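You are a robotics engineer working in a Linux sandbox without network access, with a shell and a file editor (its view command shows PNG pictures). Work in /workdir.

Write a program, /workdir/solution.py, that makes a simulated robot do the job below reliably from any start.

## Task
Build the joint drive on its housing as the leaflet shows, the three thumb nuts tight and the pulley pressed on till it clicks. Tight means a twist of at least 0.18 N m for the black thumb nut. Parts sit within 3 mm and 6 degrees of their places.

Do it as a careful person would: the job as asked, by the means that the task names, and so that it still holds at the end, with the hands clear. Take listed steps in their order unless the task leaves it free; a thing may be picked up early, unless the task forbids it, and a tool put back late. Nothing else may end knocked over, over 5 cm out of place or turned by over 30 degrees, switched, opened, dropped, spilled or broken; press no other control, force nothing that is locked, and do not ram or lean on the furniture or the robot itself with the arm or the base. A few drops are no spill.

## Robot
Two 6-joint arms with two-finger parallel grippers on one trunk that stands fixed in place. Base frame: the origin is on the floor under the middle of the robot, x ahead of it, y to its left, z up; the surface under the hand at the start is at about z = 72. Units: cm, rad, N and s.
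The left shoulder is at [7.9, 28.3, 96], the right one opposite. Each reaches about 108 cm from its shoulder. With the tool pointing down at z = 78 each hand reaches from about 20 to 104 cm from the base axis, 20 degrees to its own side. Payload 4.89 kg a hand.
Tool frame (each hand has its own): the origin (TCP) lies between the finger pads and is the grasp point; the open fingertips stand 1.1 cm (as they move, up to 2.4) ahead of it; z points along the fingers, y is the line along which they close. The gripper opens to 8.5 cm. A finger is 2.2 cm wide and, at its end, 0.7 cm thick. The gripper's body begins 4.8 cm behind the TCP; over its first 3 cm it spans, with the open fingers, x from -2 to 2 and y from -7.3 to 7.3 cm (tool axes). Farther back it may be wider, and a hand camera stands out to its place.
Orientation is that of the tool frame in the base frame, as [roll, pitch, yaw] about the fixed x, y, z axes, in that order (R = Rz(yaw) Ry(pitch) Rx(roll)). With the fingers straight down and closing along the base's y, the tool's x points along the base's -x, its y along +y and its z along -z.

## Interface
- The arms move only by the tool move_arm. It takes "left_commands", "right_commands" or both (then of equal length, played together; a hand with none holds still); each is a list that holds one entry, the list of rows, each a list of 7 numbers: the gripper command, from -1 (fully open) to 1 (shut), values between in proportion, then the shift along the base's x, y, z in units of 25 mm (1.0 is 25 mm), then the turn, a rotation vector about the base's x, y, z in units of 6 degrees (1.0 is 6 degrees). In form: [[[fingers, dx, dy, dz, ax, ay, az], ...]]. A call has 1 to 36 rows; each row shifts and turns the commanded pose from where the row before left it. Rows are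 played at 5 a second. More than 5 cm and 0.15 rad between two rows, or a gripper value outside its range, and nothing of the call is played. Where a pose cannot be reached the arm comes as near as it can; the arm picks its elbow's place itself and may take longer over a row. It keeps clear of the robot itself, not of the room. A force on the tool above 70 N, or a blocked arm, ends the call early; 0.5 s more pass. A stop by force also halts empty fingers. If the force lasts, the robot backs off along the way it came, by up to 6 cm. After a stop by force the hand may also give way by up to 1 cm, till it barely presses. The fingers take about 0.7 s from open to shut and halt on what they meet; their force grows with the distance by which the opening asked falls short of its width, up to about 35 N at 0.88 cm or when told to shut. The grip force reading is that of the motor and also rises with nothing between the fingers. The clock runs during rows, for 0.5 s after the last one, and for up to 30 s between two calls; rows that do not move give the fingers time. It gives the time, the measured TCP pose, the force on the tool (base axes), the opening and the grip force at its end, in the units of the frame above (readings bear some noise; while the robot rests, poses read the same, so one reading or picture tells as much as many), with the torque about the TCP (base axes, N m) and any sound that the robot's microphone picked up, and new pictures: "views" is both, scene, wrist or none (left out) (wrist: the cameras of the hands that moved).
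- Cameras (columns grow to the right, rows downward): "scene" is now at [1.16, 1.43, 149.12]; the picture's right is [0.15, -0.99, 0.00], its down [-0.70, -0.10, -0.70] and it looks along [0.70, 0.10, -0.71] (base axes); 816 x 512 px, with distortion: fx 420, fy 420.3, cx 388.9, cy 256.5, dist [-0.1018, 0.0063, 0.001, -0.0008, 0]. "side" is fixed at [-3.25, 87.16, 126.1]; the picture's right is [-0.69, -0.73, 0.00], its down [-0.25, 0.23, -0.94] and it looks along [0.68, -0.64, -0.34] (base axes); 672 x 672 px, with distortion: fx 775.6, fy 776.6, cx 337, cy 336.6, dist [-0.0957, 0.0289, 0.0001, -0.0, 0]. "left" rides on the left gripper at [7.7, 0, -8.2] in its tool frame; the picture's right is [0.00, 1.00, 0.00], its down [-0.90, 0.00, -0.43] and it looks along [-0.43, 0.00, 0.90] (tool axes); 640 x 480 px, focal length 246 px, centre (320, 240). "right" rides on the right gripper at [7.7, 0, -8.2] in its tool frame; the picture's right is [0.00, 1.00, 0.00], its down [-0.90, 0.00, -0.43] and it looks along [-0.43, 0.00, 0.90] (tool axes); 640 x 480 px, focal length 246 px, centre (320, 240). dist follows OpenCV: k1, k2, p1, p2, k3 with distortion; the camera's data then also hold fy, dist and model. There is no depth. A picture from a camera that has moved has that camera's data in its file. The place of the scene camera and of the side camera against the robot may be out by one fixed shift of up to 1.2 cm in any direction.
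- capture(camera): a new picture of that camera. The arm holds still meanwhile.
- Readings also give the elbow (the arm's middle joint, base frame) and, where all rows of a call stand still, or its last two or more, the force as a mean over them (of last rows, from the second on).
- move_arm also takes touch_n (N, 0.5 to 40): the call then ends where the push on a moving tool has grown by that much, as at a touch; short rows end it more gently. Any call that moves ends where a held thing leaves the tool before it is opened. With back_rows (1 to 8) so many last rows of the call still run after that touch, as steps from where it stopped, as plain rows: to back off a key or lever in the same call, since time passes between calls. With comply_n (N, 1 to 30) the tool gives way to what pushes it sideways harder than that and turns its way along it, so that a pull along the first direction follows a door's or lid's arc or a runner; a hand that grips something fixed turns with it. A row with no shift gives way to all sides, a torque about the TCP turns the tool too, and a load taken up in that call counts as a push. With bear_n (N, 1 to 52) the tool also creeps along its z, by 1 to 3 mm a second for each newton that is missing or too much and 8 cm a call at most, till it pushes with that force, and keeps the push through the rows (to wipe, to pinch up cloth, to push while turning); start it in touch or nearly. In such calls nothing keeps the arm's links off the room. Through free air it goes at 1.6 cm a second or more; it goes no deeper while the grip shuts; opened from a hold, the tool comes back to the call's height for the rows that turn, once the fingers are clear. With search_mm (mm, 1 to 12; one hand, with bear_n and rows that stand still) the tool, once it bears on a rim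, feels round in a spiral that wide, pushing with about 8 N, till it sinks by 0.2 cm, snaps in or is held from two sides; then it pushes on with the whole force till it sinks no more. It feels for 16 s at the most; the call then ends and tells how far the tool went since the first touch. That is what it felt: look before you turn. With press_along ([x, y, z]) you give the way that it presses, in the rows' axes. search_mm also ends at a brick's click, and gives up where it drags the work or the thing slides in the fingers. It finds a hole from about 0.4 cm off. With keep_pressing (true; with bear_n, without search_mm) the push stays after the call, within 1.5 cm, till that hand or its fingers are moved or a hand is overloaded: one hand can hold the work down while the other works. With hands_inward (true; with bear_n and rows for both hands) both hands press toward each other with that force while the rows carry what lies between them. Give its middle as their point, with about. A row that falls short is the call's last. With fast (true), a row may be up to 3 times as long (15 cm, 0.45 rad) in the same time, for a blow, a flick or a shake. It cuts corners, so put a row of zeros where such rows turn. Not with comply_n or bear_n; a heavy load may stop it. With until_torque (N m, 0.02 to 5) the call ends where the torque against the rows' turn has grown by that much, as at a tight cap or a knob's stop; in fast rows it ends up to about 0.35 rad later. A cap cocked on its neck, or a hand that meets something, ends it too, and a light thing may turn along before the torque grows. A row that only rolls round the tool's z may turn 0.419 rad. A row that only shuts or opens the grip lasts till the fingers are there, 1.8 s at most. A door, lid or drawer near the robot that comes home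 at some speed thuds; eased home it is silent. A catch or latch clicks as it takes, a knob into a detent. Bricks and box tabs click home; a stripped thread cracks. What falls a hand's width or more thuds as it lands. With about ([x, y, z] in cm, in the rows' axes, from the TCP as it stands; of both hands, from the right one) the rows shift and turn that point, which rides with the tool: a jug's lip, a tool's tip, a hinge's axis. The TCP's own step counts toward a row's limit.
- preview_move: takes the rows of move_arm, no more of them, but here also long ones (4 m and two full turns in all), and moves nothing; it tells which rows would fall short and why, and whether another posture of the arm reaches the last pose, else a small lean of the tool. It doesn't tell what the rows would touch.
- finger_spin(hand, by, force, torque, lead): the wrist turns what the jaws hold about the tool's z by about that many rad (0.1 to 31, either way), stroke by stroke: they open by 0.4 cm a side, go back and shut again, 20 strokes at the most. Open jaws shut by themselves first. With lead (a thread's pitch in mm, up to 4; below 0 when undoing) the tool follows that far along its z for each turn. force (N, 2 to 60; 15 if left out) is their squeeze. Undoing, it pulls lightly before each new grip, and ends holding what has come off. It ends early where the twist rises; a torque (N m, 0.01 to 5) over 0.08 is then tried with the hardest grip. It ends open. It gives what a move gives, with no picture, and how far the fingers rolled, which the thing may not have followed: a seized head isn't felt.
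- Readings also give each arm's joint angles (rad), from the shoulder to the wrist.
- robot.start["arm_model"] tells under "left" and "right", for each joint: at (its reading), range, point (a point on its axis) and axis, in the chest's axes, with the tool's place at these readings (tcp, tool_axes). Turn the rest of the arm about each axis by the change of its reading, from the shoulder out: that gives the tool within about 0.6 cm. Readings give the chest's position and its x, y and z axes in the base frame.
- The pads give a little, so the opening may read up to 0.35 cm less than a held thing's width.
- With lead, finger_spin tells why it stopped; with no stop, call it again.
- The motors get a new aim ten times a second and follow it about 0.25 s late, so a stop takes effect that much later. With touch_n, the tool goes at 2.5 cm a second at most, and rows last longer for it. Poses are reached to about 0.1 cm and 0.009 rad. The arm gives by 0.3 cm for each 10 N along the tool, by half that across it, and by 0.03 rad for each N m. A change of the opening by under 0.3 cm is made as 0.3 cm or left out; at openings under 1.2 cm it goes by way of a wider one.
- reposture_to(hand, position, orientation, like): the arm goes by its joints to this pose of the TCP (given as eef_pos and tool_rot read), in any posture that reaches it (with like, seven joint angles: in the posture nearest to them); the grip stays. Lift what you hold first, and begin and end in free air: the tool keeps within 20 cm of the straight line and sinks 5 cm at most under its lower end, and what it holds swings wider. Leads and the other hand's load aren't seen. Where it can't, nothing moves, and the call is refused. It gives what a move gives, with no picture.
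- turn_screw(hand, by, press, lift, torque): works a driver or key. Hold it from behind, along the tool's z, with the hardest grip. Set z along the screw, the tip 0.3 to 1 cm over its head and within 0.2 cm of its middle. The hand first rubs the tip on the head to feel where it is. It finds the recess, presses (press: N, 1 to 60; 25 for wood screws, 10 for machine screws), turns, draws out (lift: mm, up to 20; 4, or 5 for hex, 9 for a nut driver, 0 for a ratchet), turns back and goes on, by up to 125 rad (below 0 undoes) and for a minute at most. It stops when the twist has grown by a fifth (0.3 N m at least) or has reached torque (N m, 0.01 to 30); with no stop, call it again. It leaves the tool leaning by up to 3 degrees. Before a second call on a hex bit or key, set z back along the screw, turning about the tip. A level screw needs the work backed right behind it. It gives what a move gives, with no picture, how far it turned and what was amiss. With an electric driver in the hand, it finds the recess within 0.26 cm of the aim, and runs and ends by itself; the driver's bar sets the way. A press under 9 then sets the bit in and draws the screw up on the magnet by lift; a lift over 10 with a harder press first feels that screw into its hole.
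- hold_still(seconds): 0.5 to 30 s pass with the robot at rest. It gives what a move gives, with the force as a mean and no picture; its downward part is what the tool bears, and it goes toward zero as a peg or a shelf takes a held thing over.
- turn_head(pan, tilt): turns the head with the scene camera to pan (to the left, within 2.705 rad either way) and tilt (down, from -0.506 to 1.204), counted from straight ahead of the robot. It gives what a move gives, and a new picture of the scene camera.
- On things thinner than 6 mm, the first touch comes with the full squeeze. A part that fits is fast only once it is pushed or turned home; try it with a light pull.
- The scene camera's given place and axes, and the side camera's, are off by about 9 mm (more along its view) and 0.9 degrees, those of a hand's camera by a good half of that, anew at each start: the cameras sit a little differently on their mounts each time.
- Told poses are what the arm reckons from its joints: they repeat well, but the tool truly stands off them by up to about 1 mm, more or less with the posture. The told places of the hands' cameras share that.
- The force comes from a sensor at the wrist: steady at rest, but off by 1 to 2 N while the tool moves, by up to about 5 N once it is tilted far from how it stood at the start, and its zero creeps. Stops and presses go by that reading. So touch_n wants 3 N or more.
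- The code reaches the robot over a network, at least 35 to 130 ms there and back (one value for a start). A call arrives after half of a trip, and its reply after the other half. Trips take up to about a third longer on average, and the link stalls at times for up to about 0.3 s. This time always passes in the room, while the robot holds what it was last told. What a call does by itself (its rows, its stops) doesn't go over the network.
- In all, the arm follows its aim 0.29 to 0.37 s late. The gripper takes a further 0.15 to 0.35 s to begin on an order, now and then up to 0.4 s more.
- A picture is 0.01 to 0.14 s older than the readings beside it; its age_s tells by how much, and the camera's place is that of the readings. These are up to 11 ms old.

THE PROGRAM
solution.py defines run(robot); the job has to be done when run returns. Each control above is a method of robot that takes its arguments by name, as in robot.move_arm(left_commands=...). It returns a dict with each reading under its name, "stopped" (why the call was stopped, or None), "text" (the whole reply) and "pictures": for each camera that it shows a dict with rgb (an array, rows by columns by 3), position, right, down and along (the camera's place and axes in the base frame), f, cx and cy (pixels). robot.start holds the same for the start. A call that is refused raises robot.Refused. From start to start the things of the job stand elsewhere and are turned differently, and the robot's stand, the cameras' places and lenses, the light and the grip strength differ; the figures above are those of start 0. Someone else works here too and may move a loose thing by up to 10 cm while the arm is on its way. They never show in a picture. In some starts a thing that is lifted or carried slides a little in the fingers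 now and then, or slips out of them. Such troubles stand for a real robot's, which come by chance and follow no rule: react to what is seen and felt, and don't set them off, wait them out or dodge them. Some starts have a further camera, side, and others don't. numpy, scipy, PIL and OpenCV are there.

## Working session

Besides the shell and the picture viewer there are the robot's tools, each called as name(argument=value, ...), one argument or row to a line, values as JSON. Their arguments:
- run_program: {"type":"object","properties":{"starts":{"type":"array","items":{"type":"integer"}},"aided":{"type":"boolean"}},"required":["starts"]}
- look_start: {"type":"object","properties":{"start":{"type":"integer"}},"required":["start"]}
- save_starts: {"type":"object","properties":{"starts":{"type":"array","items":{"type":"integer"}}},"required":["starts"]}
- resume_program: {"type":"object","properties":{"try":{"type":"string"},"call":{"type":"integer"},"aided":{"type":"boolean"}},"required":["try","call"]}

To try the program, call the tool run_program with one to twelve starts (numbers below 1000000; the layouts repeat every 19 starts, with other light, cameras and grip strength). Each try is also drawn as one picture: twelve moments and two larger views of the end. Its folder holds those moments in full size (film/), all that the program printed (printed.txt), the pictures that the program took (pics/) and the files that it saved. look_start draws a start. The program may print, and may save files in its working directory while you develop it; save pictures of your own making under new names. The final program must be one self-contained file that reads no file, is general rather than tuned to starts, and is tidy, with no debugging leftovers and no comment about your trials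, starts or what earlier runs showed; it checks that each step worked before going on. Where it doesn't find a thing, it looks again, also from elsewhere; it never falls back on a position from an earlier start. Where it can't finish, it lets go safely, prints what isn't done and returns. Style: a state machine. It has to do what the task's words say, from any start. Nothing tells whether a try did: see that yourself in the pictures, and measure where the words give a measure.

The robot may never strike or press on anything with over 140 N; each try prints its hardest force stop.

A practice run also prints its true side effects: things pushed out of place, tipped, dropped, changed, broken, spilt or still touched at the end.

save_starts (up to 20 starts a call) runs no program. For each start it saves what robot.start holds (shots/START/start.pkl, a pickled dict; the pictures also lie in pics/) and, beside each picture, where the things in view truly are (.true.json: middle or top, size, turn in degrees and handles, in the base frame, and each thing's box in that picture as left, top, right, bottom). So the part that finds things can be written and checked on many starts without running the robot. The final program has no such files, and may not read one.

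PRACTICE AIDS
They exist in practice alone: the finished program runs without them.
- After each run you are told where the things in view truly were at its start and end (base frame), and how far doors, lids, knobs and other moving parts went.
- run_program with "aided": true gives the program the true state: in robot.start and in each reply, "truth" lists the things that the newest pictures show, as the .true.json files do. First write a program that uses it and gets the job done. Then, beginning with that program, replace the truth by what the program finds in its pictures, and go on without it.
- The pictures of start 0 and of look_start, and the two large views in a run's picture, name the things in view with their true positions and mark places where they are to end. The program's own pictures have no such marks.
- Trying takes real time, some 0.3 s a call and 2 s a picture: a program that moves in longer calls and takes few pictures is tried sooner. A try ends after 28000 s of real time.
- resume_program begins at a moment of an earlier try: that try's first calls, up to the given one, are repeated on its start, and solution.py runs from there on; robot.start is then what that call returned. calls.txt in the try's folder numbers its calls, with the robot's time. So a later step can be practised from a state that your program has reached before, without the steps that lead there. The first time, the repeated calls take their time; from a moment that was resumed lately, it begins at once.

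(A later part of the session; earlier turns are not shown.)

run_program(
  starts=[1000,1001,1002,1003,1004,1005,1006,1007,1008,1009,1010,1015],
)

```text
start 1000: the program ran to its end; ended at 828 s after 404 calls; force stops 0; side effects: none; picture: runs/027_start1000/film.png
truly, at the start (base frame, cm): drive housing middle [82.3, 5.3, 76.6], turned -167.0 degrees; brass cam middle [66.6, 4.1, 72.5], turned 13.0 degrees; ball bearing middle [67.1, -14.3, 72.5], turned 24.0 degrees; orange lobed disc middle [91.9, -19.0, 73.1], turned -159.0 degrees; steel pin middle [70.7, 36.4, 73.2], turned 49.0 degrees; steel pin middle [61.3, 18.4, 73.2], turned -93.0 degrees; steel pin middle [80.6, 16.0, 73.2], turned -23.0 degrees; steel pin middle [81.7, -9.5, 73.2], turned -4.0 degrees; steel pin middle [64.0, 21.9, 73.2], turned -128.0 degrees; steel pin middle [72.7, 15.1, 73.2], turned -76.0 degrees; steel pin middle [71.0, 5.0, 73.2], turned -170.0 degrees; blue output flange middle [81.8, -18.7, 74.1], turned -169.0 degrees; white cover middle [85.7, 31.4, 72.9], turned -109.0 degrees; black thumb nut middle [64.6, -6.0, 73.0], turned -17.0 degrees; black thumb nut middle [90.2, -10.8, 73.0], turned 124.0 degrees; black thumb nut middle [59.4, -11.5, 73.0], turned -110.0 degrees
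truly, at the end (base frame, cm): drive housing middle [82.4, 5.3, 76.6], turned -168.0 degrees; brass cam middle [82.0, 6.0, 78.0], turned -169.0 degrees; ball bearing middle [82.0, 6.0, 78.0], turned 17.0 degrees; orange lobed disc middle [82.0, 6.0, 78.6], turned -168.0 degrees; steel pin middle [82.3, 10.0, 77.9], turned 45.0 degrees; steel pin middle [78.4, 5.2, 77.9], turned -118.0 degrees; steel pin middle [80.5, 2.5, 77.9], turned -4.0 degrees; steel pin middle [83.9, 2.4, 77.9], turned -68.0 degrees; steel pin middle [79.2, 8.5, 77.9], turned -90.0 degrees; steel pin middle [86.1, 5.1, 77.9], turned -74.0 degrees; steel pin middle [85.4, 8.5, 77.9], turned -104.0 degrees; blue output flange middle [82.3, 6.0, 80.6], turned -168.0 degrees; white cover middle [82.6, 4.7, 80.6], turned -168.0 degrees; black thumb nut middle [76.8, 7.8, 81.4], turned -23.0 degrees; black thumb nut middle [83.4, 0.5, 81.4], turned 94.0 degrees; black thumb nut middle [86.5, 9.8, 81.4], turned -112.0 degrees
cam mounted
bearing mounted
pin mounted
pin mounted
pin mounted
pin mounted
pin mounted
pin mounted
pin mounted
disc mounted
flange mounted
cover mounted
nut mounted
nut mounted
nut mounted
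nut tightened to 0.34 N m
nut tightened to 0.36 N m
nut tightened to 0.35 N m
pulley mounted
the joint drive is built

start 1001: the program ran to its end; ended at 876 s after 442 calls; force stops 0; side effects: none; picture: runs/027_start1001/film.png
truly, at the start (base frame, cm): drive housing middle [77.9, 7.6, 76.6], turned -96.0 degrees; brass cam middle [66.6, 23.5, 72.5], turned 148.0 degrees; ball bearing middle [87.4, -5.1, 72.5], turned -83.0 degrees; orange lobed disc middle [77.6, -5.3, 73.1], turned 31.0 degrees; steel pin middle [87.0, 9.1, 73.2], turned 59.0 degrees; steel pin middle [68.4, 18.8, 73.2], turned 9.0 degrees; steel pin middle [62.6, 20.0, 73.2], turned -58.0 degrees; steel pin middle [65.7, 38.8, 73.2], turned -29.0 degrees; steel pin middle [60.5, 8.5, 73.2], turned -19.0 degrees; steel pin middle [64.8, 12.3, 73.2], turned -89.0 degrees; steel pin middle [91.0, 37.9, 73.2], turned 25.0 degrees; blue output flange middle [88.2, -21.2, 74.1], turned -22.0 degrees; white cover middle [87.4, 25.4, 72.9], turned 117.0 degrees; black thumb nut middle [75.8, 18.0, 73.0], turned -72.0 degrees; black thumb nut middle [71.9, -27.9, 73.0], turned 75.0 degrees; black thumb nut middle [65.5, -27.3, 73.0], turned -120.0 degrees
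truly, at the end (base frame, cm): drive housing middle [77.7, 7.6, 76.6], turned -97.0 degrees; brass cam middle [77.0, 7.4, 78.0], turned -100.0 degrees; ball bearing middle [76.9, 7.4, 78.0], turned -79.0 degrees; orange lobed disc middle [77.0, 7.4, 78.6], turned 23.0 degrees; steel pin middle [79.8, 4.9, 77.9], turned 40.0 degrees; steel pin middle [76.5, 3.8, 77.9], turned 17.0 degrees; steel pin middle [73.6, 5.6, 77.9], turned 66.0 degrees; steel pin middle [73.2, 9.0, 77.9], turned -53.0 degrees; steel pin middle [81.0, 8.1, 77.9], turned -24.0 degrees; steel pin middle [75.7, 11.5, 77.9], turned -132.0 degrees; steel pin middle [79.1, 11.1, 77.9], turned 18.0 degrees; blue output flange middle [77.0, 7.7, 80.6], turned 23.0 degrees; white cover middle [76.2, 6.6, 80.6], turned 143.0 degrees; black thumb nut middle [82.7, 7.0, 81.4], turned -25.0 degrees; black thumb nut middle [73.6, 3.2, 81.4], turned 58.0 degrees; black thumb nut middle [74.8, 13.0, 81.4], turned -131.0 degrees
setback: not found: pin
cam mounted
bearing mounted
pin mounted
pin mounted
pin mounted
pin mounted
pin mounted
pin mounted
pin mounted
disc mounted
flange mounted
setback: the cover isn't where it was
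cover mounted
nut mounted
nut mounted
nut mounted
nut tightened to 0.33 N m
nut tightened to 0.31 N m
nut tightened to 0.36 N m
pulley mounted
the joint drive is built

start 1002: the program ran to its end; ended at 939 s after 467 calls; force stops 0; side effects: none; picture: runs/027_start1002/film.png
truly, at the start (base frame, cm): drive housing middle [82.4, -1.2, 76.6], turned 90.0 degrees; brass cam middle [92.8, -24.7, 72.5], turned 169.0 degrees; ball bearing middle [71.8, -24.6, 72.5], turned 110.0 degrees; orange lobed disc middle [97.8, -15.5, 73.1], turned 84.0 degrees; steel pin middle [74.2, -8.7, 73.2], turned 82.0 degrees; steel pin middle [86.8, -14.7, 73.2], turned 90.0 degrees; steel pin middle [70.5, 8.8, 73.2], turned 63.0 degrees; steel pin middle [82.6, 36.2, 73.2], turned -91.0 degrees; steel pin middle [72.0, 0.1, 73.2], turned -152.0 degrees; steel pin middle [63.9, 12.7, 73.2], turned 6.0 degrees; steel pin middle [66.1, 8.7, 73.2], turned -63.0 degrees; blue output flange middle [87.3, -33.5, 74.1], turned 157.0 degrees; white cover middle [90.7, 15.2, 72.9], turned -167.0 degrees; black thumb nut middle [79.1, -13.0, 73.0], turned -39.0 degrees; black thumb nut middle [66.4, -24.7, 73.0], turned -139.0 degrees; black thumb nut middle [68.1, -5.6, 73.0], turned -36.0 degrees
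truly, at the end (base frame, cm): drive housing middle [78.0, 6.4, 76.6], turned 62.0 degrees; brass cam middle [78.8, 6.3, 78.0], turned 62.0 degrees; ball bearing middle [78.8, 6.3, 78.0], turned 134.0 degrees; orange lobed disc middle [78.8, 6.2, 78.6], turned 63.0 degrees; steel pin middle [77.1, 9.7, 77.9], turned 92.0 degrees; steel pin middle [81.7, 3.4, 77.9], turned 86.0 degrees; steel pin middle [80.5, 9.5, 77.9], turned 34.0 degrees; steel pin middle [82.6, 6.8, 77.9], turned 177.0 degrees; steel pin middle [75.5, 3.6, 77.9], turned -158.0 degrees; steel pin middle [78.5, 2.0, 77.9], turned 77.0 degrees; steel pin middle [74.8, 7.1, 77.9], turned -134.0 degrees; blue output flange middle [78.7, 6.0, 80.6], turned -178.0 degrees; white cover middle [78.7, 4.6, 80.6], turned -178.0 degrees; black thumb nut middle [83.5, 9.1, 81.4], turned -63.0 degrees; black thumb nut middle [73.6, 8.7, 81.4], turned -175.0 degrees; black thumb nut middle [78.9, 0.3, 81.4], turned -79.0 degrees
cam mounted
bearing mounted
pin mounted
pin mounted
pin mounted
pin mounted
pin mounted
pin mounted
pin mounted
disc mounted
flange mounted
cover mounted
nut mounted
nut mounted
nut mounted
nut tightened to 0.31 N m
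nut tightened to 0.32 N m
nut tightened to 0.43 N m
pulley mounted
the joint drive is built

start 1003: the program ran to its end; ended at 967 s after 466 calls; force stops 0; side effects: none; picture: runs/027_start1003/film.png
truly, at the start (base frame, cm): drive housing middle [73.6, -4.7, 76.6], turned -65.0 degrees; brass cam middle [58.9, 7.5, 72.5], turned -49.0 degrees; ball bearing middle [86.8, -22.8, 72.5], turned -177.0 degrees; orange lobed disc middle [55.8, -31.5, 73.1], turned -178.0 degrees; steel pin middle [84.7, -1.5, 73.2], turned -172.0 degrees; steel pin middle [84.5, 3.0, 73.2], turned 60.0 degrees; steel pin middle [64.4, 10.0, 73.2], turned -3.0 degrees; steel pin middle [70.0, 6.8, 73.2], turned -177.0 degrees; steel pin middle [59.4, 12.7, 73.2], turned 174.0 degrees; steel pin middle [88.3, -6.2, 73.2], turned 25.0 degrees; steel pin middle [59.8, -1.0, 73.2], turned -78.0 degrees; blue output flange middle [75.2, -35.6, 74.1], turned -25.0 degrees; white cover middle [79.7, 19.0, 72.9], turned -110.0 degrees; black thumb nut middle [88.8, -0.5, 73.0], turned 165.0 degrees; black thumb nut middle [70.1, -17.1, 73.0], turned -125.0 degrees; black thumb nut middle [85.9, -17.4, 73.0], turned 73.0 degrees
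truly, at the end (base frame, cm): drive housing middle [73.8, -4.6, 76.6], turned -65.0 degrees; brass cam middle [73.2, -5.2, 78.0], turned -63.0 degrees; ball bearing middle [73.2, -5.2, 78.0], turned -135.0 degrees; orange lobed disc middle [73.2, -5.2, 78.6], turned 175.0 degrees; steel pin middle [69.2, -5.8, 77.9], turned -175.0 degrees; steel pin middle [74.8, -8.6, 77.9], turned 70.0 degrees; steel pin middle [70.0, -2.4, 77.9], turned -59.0 degrees; steel pin middle [71.3, -8.5, 77.9], turned 113.0 degrees; steel pin middle [76.2, -2.5, 77.9], turned 156.0 degrees; steel pin middle [77.0, -5.9, 77.9], turned 22.0 degrees; steel pin middle [73.1, -1.0, 77.9], turned -83.0 degrees; blue output flange middle [73.1, -5.0, 80.6], turned -5.0 degrees; white cover middle [73.0, -6.4, 80.6], turned 175.0 degrees; black thumb nut middle [78.3, -2.5, 81.4], turned 148.0 degrees; black thumb nut middle [68.4, -1.7, 81.4], turned -174.0 degrees; black thumb nut middle [72.6, -10.6, 81.4], turned 52.0 degrees
setback: not found: bearing
cam mounted
bearing mounted
pin mounted
pin mounted
pin mounted
pin mounted
pin mounted
pin mounted
pin mounted
disc mounted
flange mounted
cover mounted
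nut mounted
nut mounted
nut mounted
nut tightened to 0.32 N m
nut tightened to 0.34 N m
nut tightened to 0.42 N m
pulley mounted
the joint drive is built

start 1004: the program ran to its end; ended at 981 s after 489 calls; force stops 0; side effects: none; picture: runs/027_start1004/film.png
truly, at the start (base frame, cm): drive housing middle [80.8, -1.4, 76.6], turned 63.0 degrees; brass cam middle [72.1, -16.9, 72.5], turned -180.0 degrees; ball bearing middle [67.2, 3.2, 72.5], turned 162.0 degrees; orange lobed disc middle [81.5, -25.8, 73.1], turned -157.0 degrees; steel pin middle [94.4, 8.2, 73.2], turned 86.0 degrees; steel pin middle [79.3, -15.2, 73.2], turned -152.0 degrees; steel pin middle [66.0, -1.6, 73.2], turned 59.0 degrees; steel pin middle [70.7, -4.9, 73.2], turned 77.0 degrees; steel pin middle [72.5, 9.7, 73.2], turned -135.0 degrees; steel pin middle [59.8, 6.7, 73.2], turned 52.0 degrees; steel pin middle [78.4, 18.5, 73.2], turned 4.0 degrees; blue output flange middle [74.1, -38.2, 74.1], turned -59.0 degrees; white cover middle [91.1, 23.2, 72.9], turned -94.0 degrees; black thumb nut middle [84.4, -34.7, 73.0], turned -169.0 degrees; black thumb nut middle [84.4, -14.6, 73.0], turned -19.0 degrees; black thumb nut middle [62.0, -13.3, 73.0], turned -42.0 degrees
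truly, at the end (base frame, cm): drive housing middle [76.3, 5.7, 76.6], turned 20.0 degrees; brass cam middle [76.8, 5.1, 78.0], turned 20.0 degrees; ball bearing middle [76.8, 5.1, 78.0], turned 89.0 degrees; orange lobed disc middle [76.8, 5.1, 78.6], turned 140.0 degrees; steel pin middle [73.7, 2.2, 77.9], turned 8.0 degrees; steel pin middle [80.3, 6.4, 77.9], turned -171.0 degrees; steel pin middle [74.3, 8.3, 77.9], turned -56.0 degrees; steel pin middle [79.9, 2.9, 77.9], turned 54.0 degrees; steel pin middle [72.6, 5.4, 77.9], turned -148.0 degrees; steel pin middle [77.8, 8.8, 77.9], turned -9.0 degrees; steel pin middle [77.0, 1.1, 77.9], turned -36.0 degrees; blue output flange middle [76.5, 5.0, 80.6], turned -40.0 degrees; white cover middle [78.0, 4.8, 80.6], turned -100.0 degrees; black thumb nut middle [72.8, 0.6, 81.4], turned -167.0 degrees; black thumb nut middle [82.1, 4.0, 81.4], turned -69.0 degrees; black thumb nut middle [74.6, 10.4, 81.4], turned -69.0 degrees
cam mounted
bearing mounted
pin mounted
pin mounted
pin mounted
pin mounted
pin mounted
pin mounted
pin mounted
disc mounted
flange mounted
cover mounted
nut mounted
nut mounted
nut mounted
nut tightened to 0.34 N m
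nut tightened to 0.32 N m
nut tightened to 0.31 N m
pulley mounted
the joint drive is built

start 1005: the program ran to its end; ended at 898 s after 440 calls; force stops 0; side effects: none; picture: runs/027_start1005/film.png
truly, at the start (base frame, cm): drive housing middle [77.1, 5.8, 76.6], turned -15.0 degrees; brass cam middle [89.5, -13.9, 72.5], turned 92.0 degrees; ball bearing middle [91.7, -5.5, 72.5], turned 179.0 degrees; orange lobed disc middle [89.2, -29.0, 73.1], turned 178.0 degrees; steel pin middle [62.8, 26.9, 73.2], turned 3.0 degrees; steel pin middle [66.6, 19.0, 73.2], turned 12.0 degrees; steel pin middle [62.4, 16.9, 73.2], turned -37.0 degrees; steel pin middle [79.7, 25.2, 73.2], turned 117.0 degrees; steel pin middle [78.5, 16.4, 73.2], turned -86.0 degrees; steel pin middle [63.9, 31.2, 73.2], turned -131.0 degrees; steel pin middle [59.9, 11.6, 73.2], turned -107.0 degrees; blue output flange middle [82.2, -6.7, 74.1], turned 4.0 degrees; white cover middle [88.2, 31.9, 72.9], turned 94.0 degrees; black thumb nut middle [84.5, 18.8, 73.0], turned -55.0 degrees; black thumb nut middle [91.4, 14.6, 73.0], turned 166.0 degrees; black thumb nut middle [66.7, -5.9, 73.0], turned 79.0 degrees
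truly, at the end (base frame, cm): drive housing middle [77.3, 6.0, 76.6], turned -18.0 degrees; brass cam middle [77.3, 5.2, 78.0], turned -16.0 degrees; ball bearing middle [77.3, 5.2, 78.0], turned -160.0 degrees; orange lobed disc middle [77.4, 5.2, 78.6], turned -138.0 degrees; steel pin middle [78.5, 1.6, 77.9], turned -13.0 degrees; steel pin middle [80.8, 4.1, 77.9], turned -28.0 degrees; steel pin middle [73.1, 4.7, 77.9], turned -5.0 degrees; steel pin middle [74.1, 8.0, 77.9], turned 102.0 degrees; steel pin middle [75.0, 1.8, 77.9], turned -74.0 degrees; steel pin middle [80.3, 7.5, 77.9], turned -125.0 degrees; steel pin middle [77.4, 9.3, 77.9], turned -48.0 degrees; blue output flange middle [77.1, 5.3, 80.6], turned -18.0 degrees; white cover middle [75.7, 5.0, 80.6], turned 102.0 degrees; black thumb nut middle [78.8, 10.7, 81.4], turned -113.0 degrees; black thumb nut middle [80.9, 1.1, 81.4], turned 111.0 degrees; black thumb nut middle [71.5, 4.1, 81.4], turned 60.0 degrees
cam mounted
bearing mounted
pin mounted
pin mounted
pin mounted
pin mounted
pin mounted
pin mounted
pin mounted
disc mounted
flange mounted
cover mounted
nut mounted
nut mounted
nut mounted
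nut tightened to 0.32 N m
nut tightened to 0.40 N m
nut tightened to 0.35 N m
pulley mounted
the joint drive is built

start 1006: the program ran to its end; ended at 979 s after 480 calls; force stops 0; side effects: none; picture: runs/027_start1006/film.png
truly, at the start (base frame, cm): drive housing middle [79.9, 5.0, 76.6], turned -90.0 degrees; brass cam middle [63.5, 8.8, 72.5], turned 162.0 degrees; ball bearing middle [95.7, -9.3, 72.5], turned 53.0 degrees; orange lobed disc middle [81.3, -9.4, 73.1], turned 40.0 degrees; steel pin middle [77.7, 21.5, 73.2], turned -61.0 degrees; steel pin middle [63.2, 17.1, 73.2], turned -34.0 degrees; steel pin middle [79.7, 13.6, 73.2], turned -104.0 degrees; steel pin middle [70.7, 35.4, 73.2], turned -164.0 degrees; steel pin middle [69.3, 10.9, 73.2], turned -156.0 degrees; steel pin middle [90.2, 2.0, 73.2], turned 87.0 degrees; steel pin middle [62.5, 2.4, 73.2], turned -17.0 degrees; blue output flange middle [85.8, -21.3, 74.1], turned -74.0 degrees; white cover middle [87.8, 27.6, 72.9], turned 44.0 degrees; black thumb nut middle [76.3, -25.5, 73.0], turned -123.0 degrees; black thumb nut middle [60.1, -11.6, 73.0], turned 73.0 degrees; black thumb nut middle [94.8, -25.3, 73.0], turned -96.0 degrees
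truly, at the end (base frame, cm): drive housing middle [79.8, 5.0, 76.6], turned -93.0 degrees; brass cam middle [79.1, 4.7, 78.0], turned -93.0 degrees; ball bearing middle [79.1, 4.7, 78.0], turned 61.0 degrees; orange lobed disc middle [79.1, 4.8, 78.6], turned 27.0 degrees; steel pin middle [82.1, 2.3, 77.9], turned -77.0 degrees; steel pin middle [78.9, 1.0, 77.9], turned -22.0 degrees; steel pin middle [75.2, 6.1, 77.9], turned 165.0 degrees; steel pin middle [81.0, 8.5, 77.9], turned 180.0 degrees; steel pin middle [83.0, 5.7, 77.9], turned -171.0 degrees; steel pin middle [75.8, 2.7, 77.9], turned -160.0 degrees; steel pin middle [77.5, 8.7, 77.9], turned -101.0 degrees; blue output flange middle [79.1, 5.0, 80.6], turned -34.0 degrees; white cover middle [78.4, 6.3, 80.6], turned 27.0 degrees; black thumb nut middle [76.5, 10.1, 81.4], turned -128.0 degrees; black thumb nut middle [84.8, 4.7, 81.4], turned 58.0 degrees; black thumb nut middle [76.0, 0.2, 81.4], turned -133.0 degrees
cam mounted
bearing mounted
pin mounted
pin mounted
pin mounted
pin mounted
pin mounted
pin mounted
pin mounted
disc mounted
flange mounted
cover mounted
nut mounted
nut mounted
nut mounted
nut tightened to 0.32 N m
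nut tightened to 0.35 N m
nut tightened to 0.40 N m
pulley mounted
the joint drive is built

start 1007: the program ran to its end; ended at 912 s after 492 calls; force stops 0; side effects: none; picture: runs/027_start1007/film.png
truly, at the start (base frame, cm): drive housing middle [80.3, 8.4, 76.6], turned 123.0 degrees; brass cam middle [93.2, 16.6, 72.5], turned 74.0 degrees; ball bearing middle [70.6, -30.3, 72.5], turned -66.0 degrees; orange lobed disc middle [80.4, -9.9, 73.1], turned 87.0 degrees; steel pin middle [97.7, 10.6, 73.2], turned 93.0 degrees; steel pin middle [68.6, 18.7, 73.2], turned 86.0 degrees; steel pin middle [63.3, 7.7, 73.2], turned -54.0 degrees; steel pin middle [69.6, 36.2, 73.2], turned 62.0 degrees; steel pin middle [67.8, 40.1, 73.2], turned -109.0 degrees; steel pin middle [89.6, 20.0, 73.2], turned 152.0 degrees; steel pin middle [93.5, 13.3, 73.2], turned 73.0 degrees; blue output flange middle [94.7, -20.3, 74.1], turned 49.0 degrees; white cover middle [92.3, 33.0, 72.9], turned -118.0 degrees; black thumb nut middle [92.0, 6.8, 73.0], turned -7.0 degrees; black thumb nut middle [76.6, -17.1, 73.0], turned 0.0 degrees; black thumb nut middle [71.8, -4.7, 73.0], turned -33.0 degrees
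truly, at the end (base frame, cm): drive housing middle [80.4, 8.4, 76.6], turned 123.0 degrees; brass cam middle [80.9, 9.0, 78.0], turned 122.0 degrees; ball bearing middle [80.9, 9.0, 78.0], turned -46.0 degrees; orange lobed disc middle [80.9, 9.0, 78.6], turned 123.0 degrees; steel pin middle [78.3, 5.9, 77.9], turned 131.0 degrees; steel pin middle [84.5, 6.7, 77.9], turned 83.0 degrees; steel pin middle [81.6, 4.8, 77.9], turned -64.0 degrees; steel pin middle [82.3, 12.6, 77.9], turned 30.0 degrees; steel pin middle [84.8, 10.2, 77.9], turned -113.0 degrees; steel pin middle [77.1, 9.1, 77.9], turned 147.0 degrees; steel pin middle [78.8, 12.1, 77.9], turned 83.0 degrees; blue output flange middle [81.1, 8.8, 80.6], turned 63.0 degrees; white cover middle [82.4, 8.2, 80.6], turned -116.0 degrees; black thumb nut middle [92.0, 6.8, 73.0], turned -7.0 degrees; black thumb nut middle [76.3, 5.6, 81.4], turned -65.0 degrees; black thumb nut middle [86.1, 6.2, 81.4], turned -109.0 degrees
cam mounted
bearing mounted
pin mounted
pin mounted
pin mounted
pin mounted
pin mounted
pin mounted
pin mounted
disc mounted
flange mounted
setback: the cover isn't where it was
cover mounted
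nut mounted
nut mounted
setback: no nut was found that can be taken
setback: no nut was found that can be taken
setback: no nut was found that can be taken
setback: no nut was found that can be taken
setback: no nut was found that can be taken
setback: no nut was found that can be taken
setback: no nut was found that can be taken
setback: no nut was found that can be taken
setback: no nut was found that can be taken
not done: mounting nut, pulley; tightening 3 nuts

start 1008: the program ran to its end; ended at 829 s after 412 calls; force stops 0; side effects: none; picture: runs/027_start1008/film.png
truly, at the start (base frame, cm): drive housing middle [76.9, -1.6, 76.6], turned 38.0 degrees; brass cam middle [83.3, -34.8, 72.5], turned -82.0 degrees; ball bearing middle [86.8, -26.1, 72.5], turned -133.0 degrees; orange lobed disc middle [68.1, -24.7, 73.1], turned -106.0 degrees; steel pin middle [57.3, -14.4, 73.2], turned 21.0 degrees; steel pin middle [90.4, 5.1, 73.2], turned 107.0 degrees; steel pin middle [88.7, -7.8, 73.2], turned 138.0 degrees; steel pin middle [73.5, -12.4, 73.2], turned -82.0 degrees; steel pin middle [64.6, -7.1, 73.2], turned 102.0 degrees; steel pin middle [72.2, 20.2, 73.2], turned 92.0 degrees; steel pin middle [71.9, -17.9, 73.2], turned -143.0 degrees; blue output flange middle [63.6, -37.2, 74.1], turned 178.0 degrees; white cover middle [84.5, 21.8, 72.9], turned 29.0 degrees; black thumb nut middle [55.2, -30.7, 73.0], turned -104.0 degrees; black thumb nut middle [59.3, -44.1, 73.0], turned 80.0 degrees; black thumb nut middle [88.9, -20.1, 73.0], turned -12.0 degrees
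truly, at the end (base frame, cm): drive housing middle [77.1, -1.5, 76.6], turned 35.0 degrees; brass cam middle [77.8, -1.9, 78.0], turned 40.0 degrees; ball bearing middle [77.8, -1.9, 78.0], turned -124.0 degrees; orange lobed disc middle [77.8, -2.0, 78.6], turned -85.0 degrees; steel pin middle [80.8, 0.2, 77.9], turned -10.0 degrees; steel pin middle [75.6, -5.6, 77.9], turned 16.0 degrees; steel pin middle [77.8, 1.9, 77.9], turned 132.0 degrees; steel pin middle [73.6, -2.8, 77.9], turned -89.0 degrees; steel pin middle [81.4, -3.3, 77.9], turned 109.0 degrees; steel pin middle [74.6, 0.5, 77.9], turned 24.0 degrees; steel pin middle [79.1, -5.8, 77.9], turned -148.0 degrees; blue output flange middle [77.6, -2.1, 80.6], turned -145.0 degrees; white cover middle [76.8, -1.0, 80.6], turned 35.0 degrees; black thumb nut middle [74.3, 2.5, 81.4], turned -133.0 degrees; black thumb nut middle [83.2, -1.6, 81.4], turned 98.0 degrees; black thumb nut middle [75.1, -7.3, 81.4], turned -39.0 degrees
cam mounted
bearing mounted
pin mounted
pin mounted
pin mounted
pin mounted
pin mounted
pin mounted
pin mounted
disc mounted
flange mounted
cover mounted
nut mounted
nut mounted
nut mounted
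nut tightened to 0.31 N m
nut tightened to 0.31 N m
nut tightened to 0.31 N m
pulley mounted
the joint drive is built

start 1009: the program ran to its end; ended at 917 s after 466 calls; force stops 0; side effects: none; picture: runs/027_start1009/film.png
truly, at the start (base frame, cm): drive housing middle [74.6, -10.5, 76.6], turned 94.0 degrees; brass cam middle [68.1, -38.0, 72.5], turned -112.0 degrees; ball bearing middle [64.8, 4.4, 72.5], turned -78.0 degrees; orange lobed disc middle [89.6, 3.6, 73.1], turned -44.0 degrees; steel pin middle [76.5, 7.6, 73.2], turned -86.0 degrees; steel pin middle [76.8, 33.1, 73.2], turned 7.0 degrees; steel pin middle [58.3, -3.0, 73.2], turned 135.0 degrees; steel pin middle [82.1, 8.1, 73.2], turned -136.0 degrees; steel pin middle [71.6, 30.3, 73.2], turned -126.0 degrees; steel pin middle [74.8, 11.1, 73.2], turned 127.0 degrees; steel pin middle [79.9, 3.9, 73.2], turned -27.0 degrees; blue output flange middle [90.1, -30.4, 74.1], turned 60.0 degrees; white cover middle [84.6, 24.9, 72.9], turned 85.0 degrees; black thumb nut middle [69.9, -21.6, 73.0], turned 142.0 degrees; black thumb nut middle [84.6, -21.4, 73.0], turned 118.0 degrees; black thumb nut middle [59.4, -20.4, 73.0], turned -24.0 degrees
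truly, at the end (base frame, cm): drive housing middle [74.7, -10.6, 76.6], turned 90.0 degrees; brass cam middle [75.4, -10.3, 78.0], turned 90.0 degrees; ball bearing middle [75.4, -10.3, 78.0], turned -94.0 degrees; orange lobed disc middle [75.4, -10.3, 78.6], turned -30.0 degrees; steel pin middle [72.3, -8.1, 77.9], turned -110.0 degrees; steel pin middle [77.1, -14.2, 77.9], turned -44.0 degrees; steel pin middle [79.3, -11.5, 77.9], turned 118.0 degrees; steel pin middle [75.4, -6.6, 77.9], turned -166.0 degrees; steel pin middle [71.5, -11.5, 77.9], turned -140.0 degrees; steel pin middle [78.6, -8.1, 77.9], turned 32.0 degrees; steel pin middle [73.7, -14.2, 77.9], turned -44.0 degrees; blue output flange middle [75.5, -10.6, 80.6], turned 90.0 degrees; white cover middle [74.1, -10.6, 80.6], turned 90.0 degrees; black thumb nut middle [78.3, -5.7, 81.4], turned 106.0 degrees; black thumb nut middle [78.3, -15.5, 81.4], turned 80.0 degrees; black thumb nut middle [69.7, -10.6, 81.4], turned -37.0 degrees
cam mounted
bearing mounted
pin mounted
pin mounted
pin mounted
pin mounted
pin mounted
pin mounted
pin mounted
disc mounted
flange mounted
cover mounted
nut mounted
nut mounted
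nut mounted
nut tightened to 0.33 N m
nut tightened to 0.33 N m
nut tightened to 0.33 N m
pulley mounted
the joint drive is built

start 1010: the program ran to its end; ended at 986 s after 522 calls; force stops 0; side effects: none; picture: runs/027_start1010/film.png
truly, at the start (base frame, cm): drive housing middle [70.1, -7.2, 76.6], turned 85.0 degrees; brass cam middle [99.5, -24.9, 72.5], turned 46.0 degrees; ball bearing middle [90.5, -21.1, 72.5], turned -32.0 degrees; orange lobed disc middle [80.4, -27.5, 73.1], turned 158.0 degrees; steel pin middle [64.5, 22.0, 73.2], turned -23.0 degrees; steel pin middle [93.2, 29.5, 73.2], turned -156.0 degrees; steel pin middle [81.5, 25.3, 73.2], turned -160.0 degrees; steel pin middle [81.3, 5.3, 73.2], turned -64.0 degrees; steel pin middle [88.4, -6.7, 73.2], turned -133.0 degrees; steel pin middle [71.1, 5.3, 73.2], turned -144.0 degrees; steel pin middle [64.4, 15.9, 73.2], turned 75.0 degrees; blue output flange middle [105.3, -37.5, 74.1], turned -59.0 degrees; white cover middle [92.7, 15.8, 72.9], turned -22.0 degrees; black thumb nut middle [96.6, -19.2, 73.0], turned 69.0 degrees; black thumb nut middle [92.2, -2.1, 73.0], turned 34.0 degrees; black thumb nut middle [70.3, -19.0, 73.0], turned 123.0 degrees
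truly, at the end (base frame, cm): drive housing middle [70.1, -6.7, 76.6], turned 75.0 degrees; brass cam middle [70.9, -6.6, 78.0], turned 79.0 degrees; ball bearing middle [70.9, -6.6, 78.0], turned -22.0 degrees; orange lobed disc middle [70.9, -6.6, 78.6], turned -165.0 degrees; steel pin middle [74.4, -5.3, 77.9], turned 34.0 degrees; steel pin middle [66.8, -6.8, 77.9], turned 164.0 degrees; steel pin middle [71.6, -10.8, 77.9], turned 134.0 degrees; steel pin middle [68.4, -3.7, 77.9], turned -58.0 degrees; steel pin middle [74.4, -8.7, 77.9], turned -137.0 degrees; steel pin middle [68.2, -9.9, 77.9], turned -163.0 degrees; steel pin middle [71.8, -3.0, 77.9], turned 69.0 degrees; blue output flange middle [70.8, -6.9, 80.6], turned -105.0 degrees; white cover middle [71.7, -5.9, 80.6], turned -45.0 degrees; black thumb nut middle [65.3, -5.4, 81.4], turned 44.0 degrees; black thumb nut middle [74.8, -2.8, 81.4], turned 4.0 degrees; black thumb nut middle [72.3, -12.4, 81.4], turned 79.0 degrees
cam mounted
bearing mounted
pin mounted
pin mounted
pin mounted
pin mounted
pin mounted
pin mounted
pin mounted
disc mounted
flange mounted
cover mounted
nut mounted
nut mounted
nut mounted
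nut tightened to 0.34 N m
nut tightened to 0.32 N m
nut tightened to 0.32 N m
pulley mounted
the joint drive is built

start 1015: the program ran to its end; ended at 1019 s after 524 calls; force stops 0; side effects: none; picture: runs/027_start1015/film.png
truly, at the start (base frame, cm): drive housing middle [94.1, 7.2, 76.6], turned -94.0 degrees; brass cam middle [76.4, -37.1, 72.5], turned 65.0 degrees; ball bearing middle [80.8, 7.2, 72.5], turned 51.0 degrees; orange lobed disc middle [89.6, -12.5, 73.1], turned -88.0 degrees; steel pin middle [81.8, 30.4, 73.2], turned -76.0 degrees; steel pin middle [94.0, 31.7, 73.2], turned 46.0 degrees; steel pin middle [78.3, 14.0, 73.2], turned 42.0 degrees; steel pin middle [84.8, 19.0, 73.2], turned -19.0 degrees; steel pin middle [94.9, 21.0, 73.2], turned -78.0 degrees; steel pin middle [74.5, 17.5, 73.2], turned 149.0 degrees; steel pin middle [89.7, 17.4, 73.2], turned 37.0 degrees; blue output flange middle [96.2, -24.0, 74.1], turned -42.0 degrees; white cover middle [69.1, 8.0, 72.9], turned 111.0 degrees; black thumb nut middle [75.2, -2.5, 73.0], turned 80.0 degrees; black thumb nut middle [84.3, 14.1, 73.0], turned 148.0 degrees; black thumb nut middle [88.1, -3.5, 73.0], turned 96.0 degrees
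truly, at the end (base frame, cm): drive housing middle [73.2, -15.3, 76.6], turned -115.0 degrees; brass cam middle [72.4, -15.3, 78.0], turned -117.0 degrees; ball bearing middle [72.4, -15.3, 78.0], turned 92.0 degrees; orange lobed disc middle [72.4, -15.3, 78.6], turned -114.0 degrees; steel pin middle [70.9, -18.7, 77.9], turned -103.0 degrees; steel pin middle [76.4, -15.9, 77.9], turned -5.0 degrees; steel pin middle [69.4, -12.6, 77.9], turned 31.0 degrees; steel pin middle [74.3, -18.6, 77.9], turned -57.0 degrees; steel pin middle [72.5, -11.0, 77.9], turned -141.0 degrees; steel pin middle [75.6, -12.5, 77.9], turned 140.0 degrees; steel pin middle [68.7, -16.0, 77.9], turned -53.0 degrees; blue output flange middle [72.6, -15.0, 80.6], turned -56.0 degrees; white cover middle [71.4, -15.9, 80.6], turned 125.0 degrees; black thumb nut middle [72.0, -9.4, 81.4], turned 1.0 degrees; black thumb nut middle [67.9, -18.3, 81.4], turned 97.0 degrees; black thumb nut middle [77.7, -17.4, 81.4], turned 46.0 degrees
cam mounted
setback: the bearing isn't between the fingers
bearing mounted
pin mounted
pin mounted
pin mounted
pin mounted
pin mounted
pin mounted
setback: no pin was found that can be taken
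pin mounted
disc mounted
setback: the flange has slid in the fingers
setback: the flange met something before it stood
flange mounted
cover mounted
nut mounted
nut mounted
nut mounted
nut tightened to 0.33 N m
nut tightened to 0.31 N m
nut tightened to 0.31 N m
pulley mounted
the joint drive is built
```

```bash
cd /workdir && ls runs | tail -30 && cat runs/027_start1007/printed.txt && ls runs/027_start1007 && ls runs/027_start1007/pics | tail -20 && wc -l src/*.py final.py
```

```text
025_start70
025_start71
025_start72
025_start73
025_start74
025_start75
026_start68
026_start76
026_start82
026_start84
026_start86
026_start88
026_start89
026_start90
026_start91
026_start92
026_start93
026_start94
027_start1000
027_start1001
027_start1002
027_start1003
027_start1004
027_start1005
027_start1006
027_start1007
027_start1008
027_start1009
027_start1010
027_start1015
cam mounted
bearing mounted
pin mounted
pin mounted
pin mounted
pin mounted
pin mounted
pin mounted
pin mounted
disc mounted
flange mounted
setback: the cover isn't where it was
cover mounted
nut mounted
nut mounted
setback: no nut was found that can be taken
setback: no nut was found that can be taken
setback: no nut was found that can be taken
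setback: no nut was found that can be taken
setback: no nut was found that can be taken
setback: no nut was found that can be taken
setback: no nut was found that can be taken
setback: no nut was found that can be taken
setback: no nut was found that can be taken
not done: mounting nut, pulley; tightening 3 nuts
calls.txt
film
film.png
pics
printed.txt
solution.py
522_right.json
522_right.png
524_right.json
524_right.png
526_right.json
526_right.png
528_right.json
528_right.png
530_right.json
530_right.png
532_right.json
532_right.png
535_left.json
535_left.png
537_left.json
537_left.png
539_left.json
539_left.png
541_left.json
541_left.png
    23 src/00_head.py
   120 src/10_geometry.py
   219 src/20_shapes.py
   185 src/30_vision.py
   351 src/35_bench.py
   116 src/40_arm.py
   274 src/50_plan.py
   510 src/60_job.py
  1787 final.py
  3585 total
```

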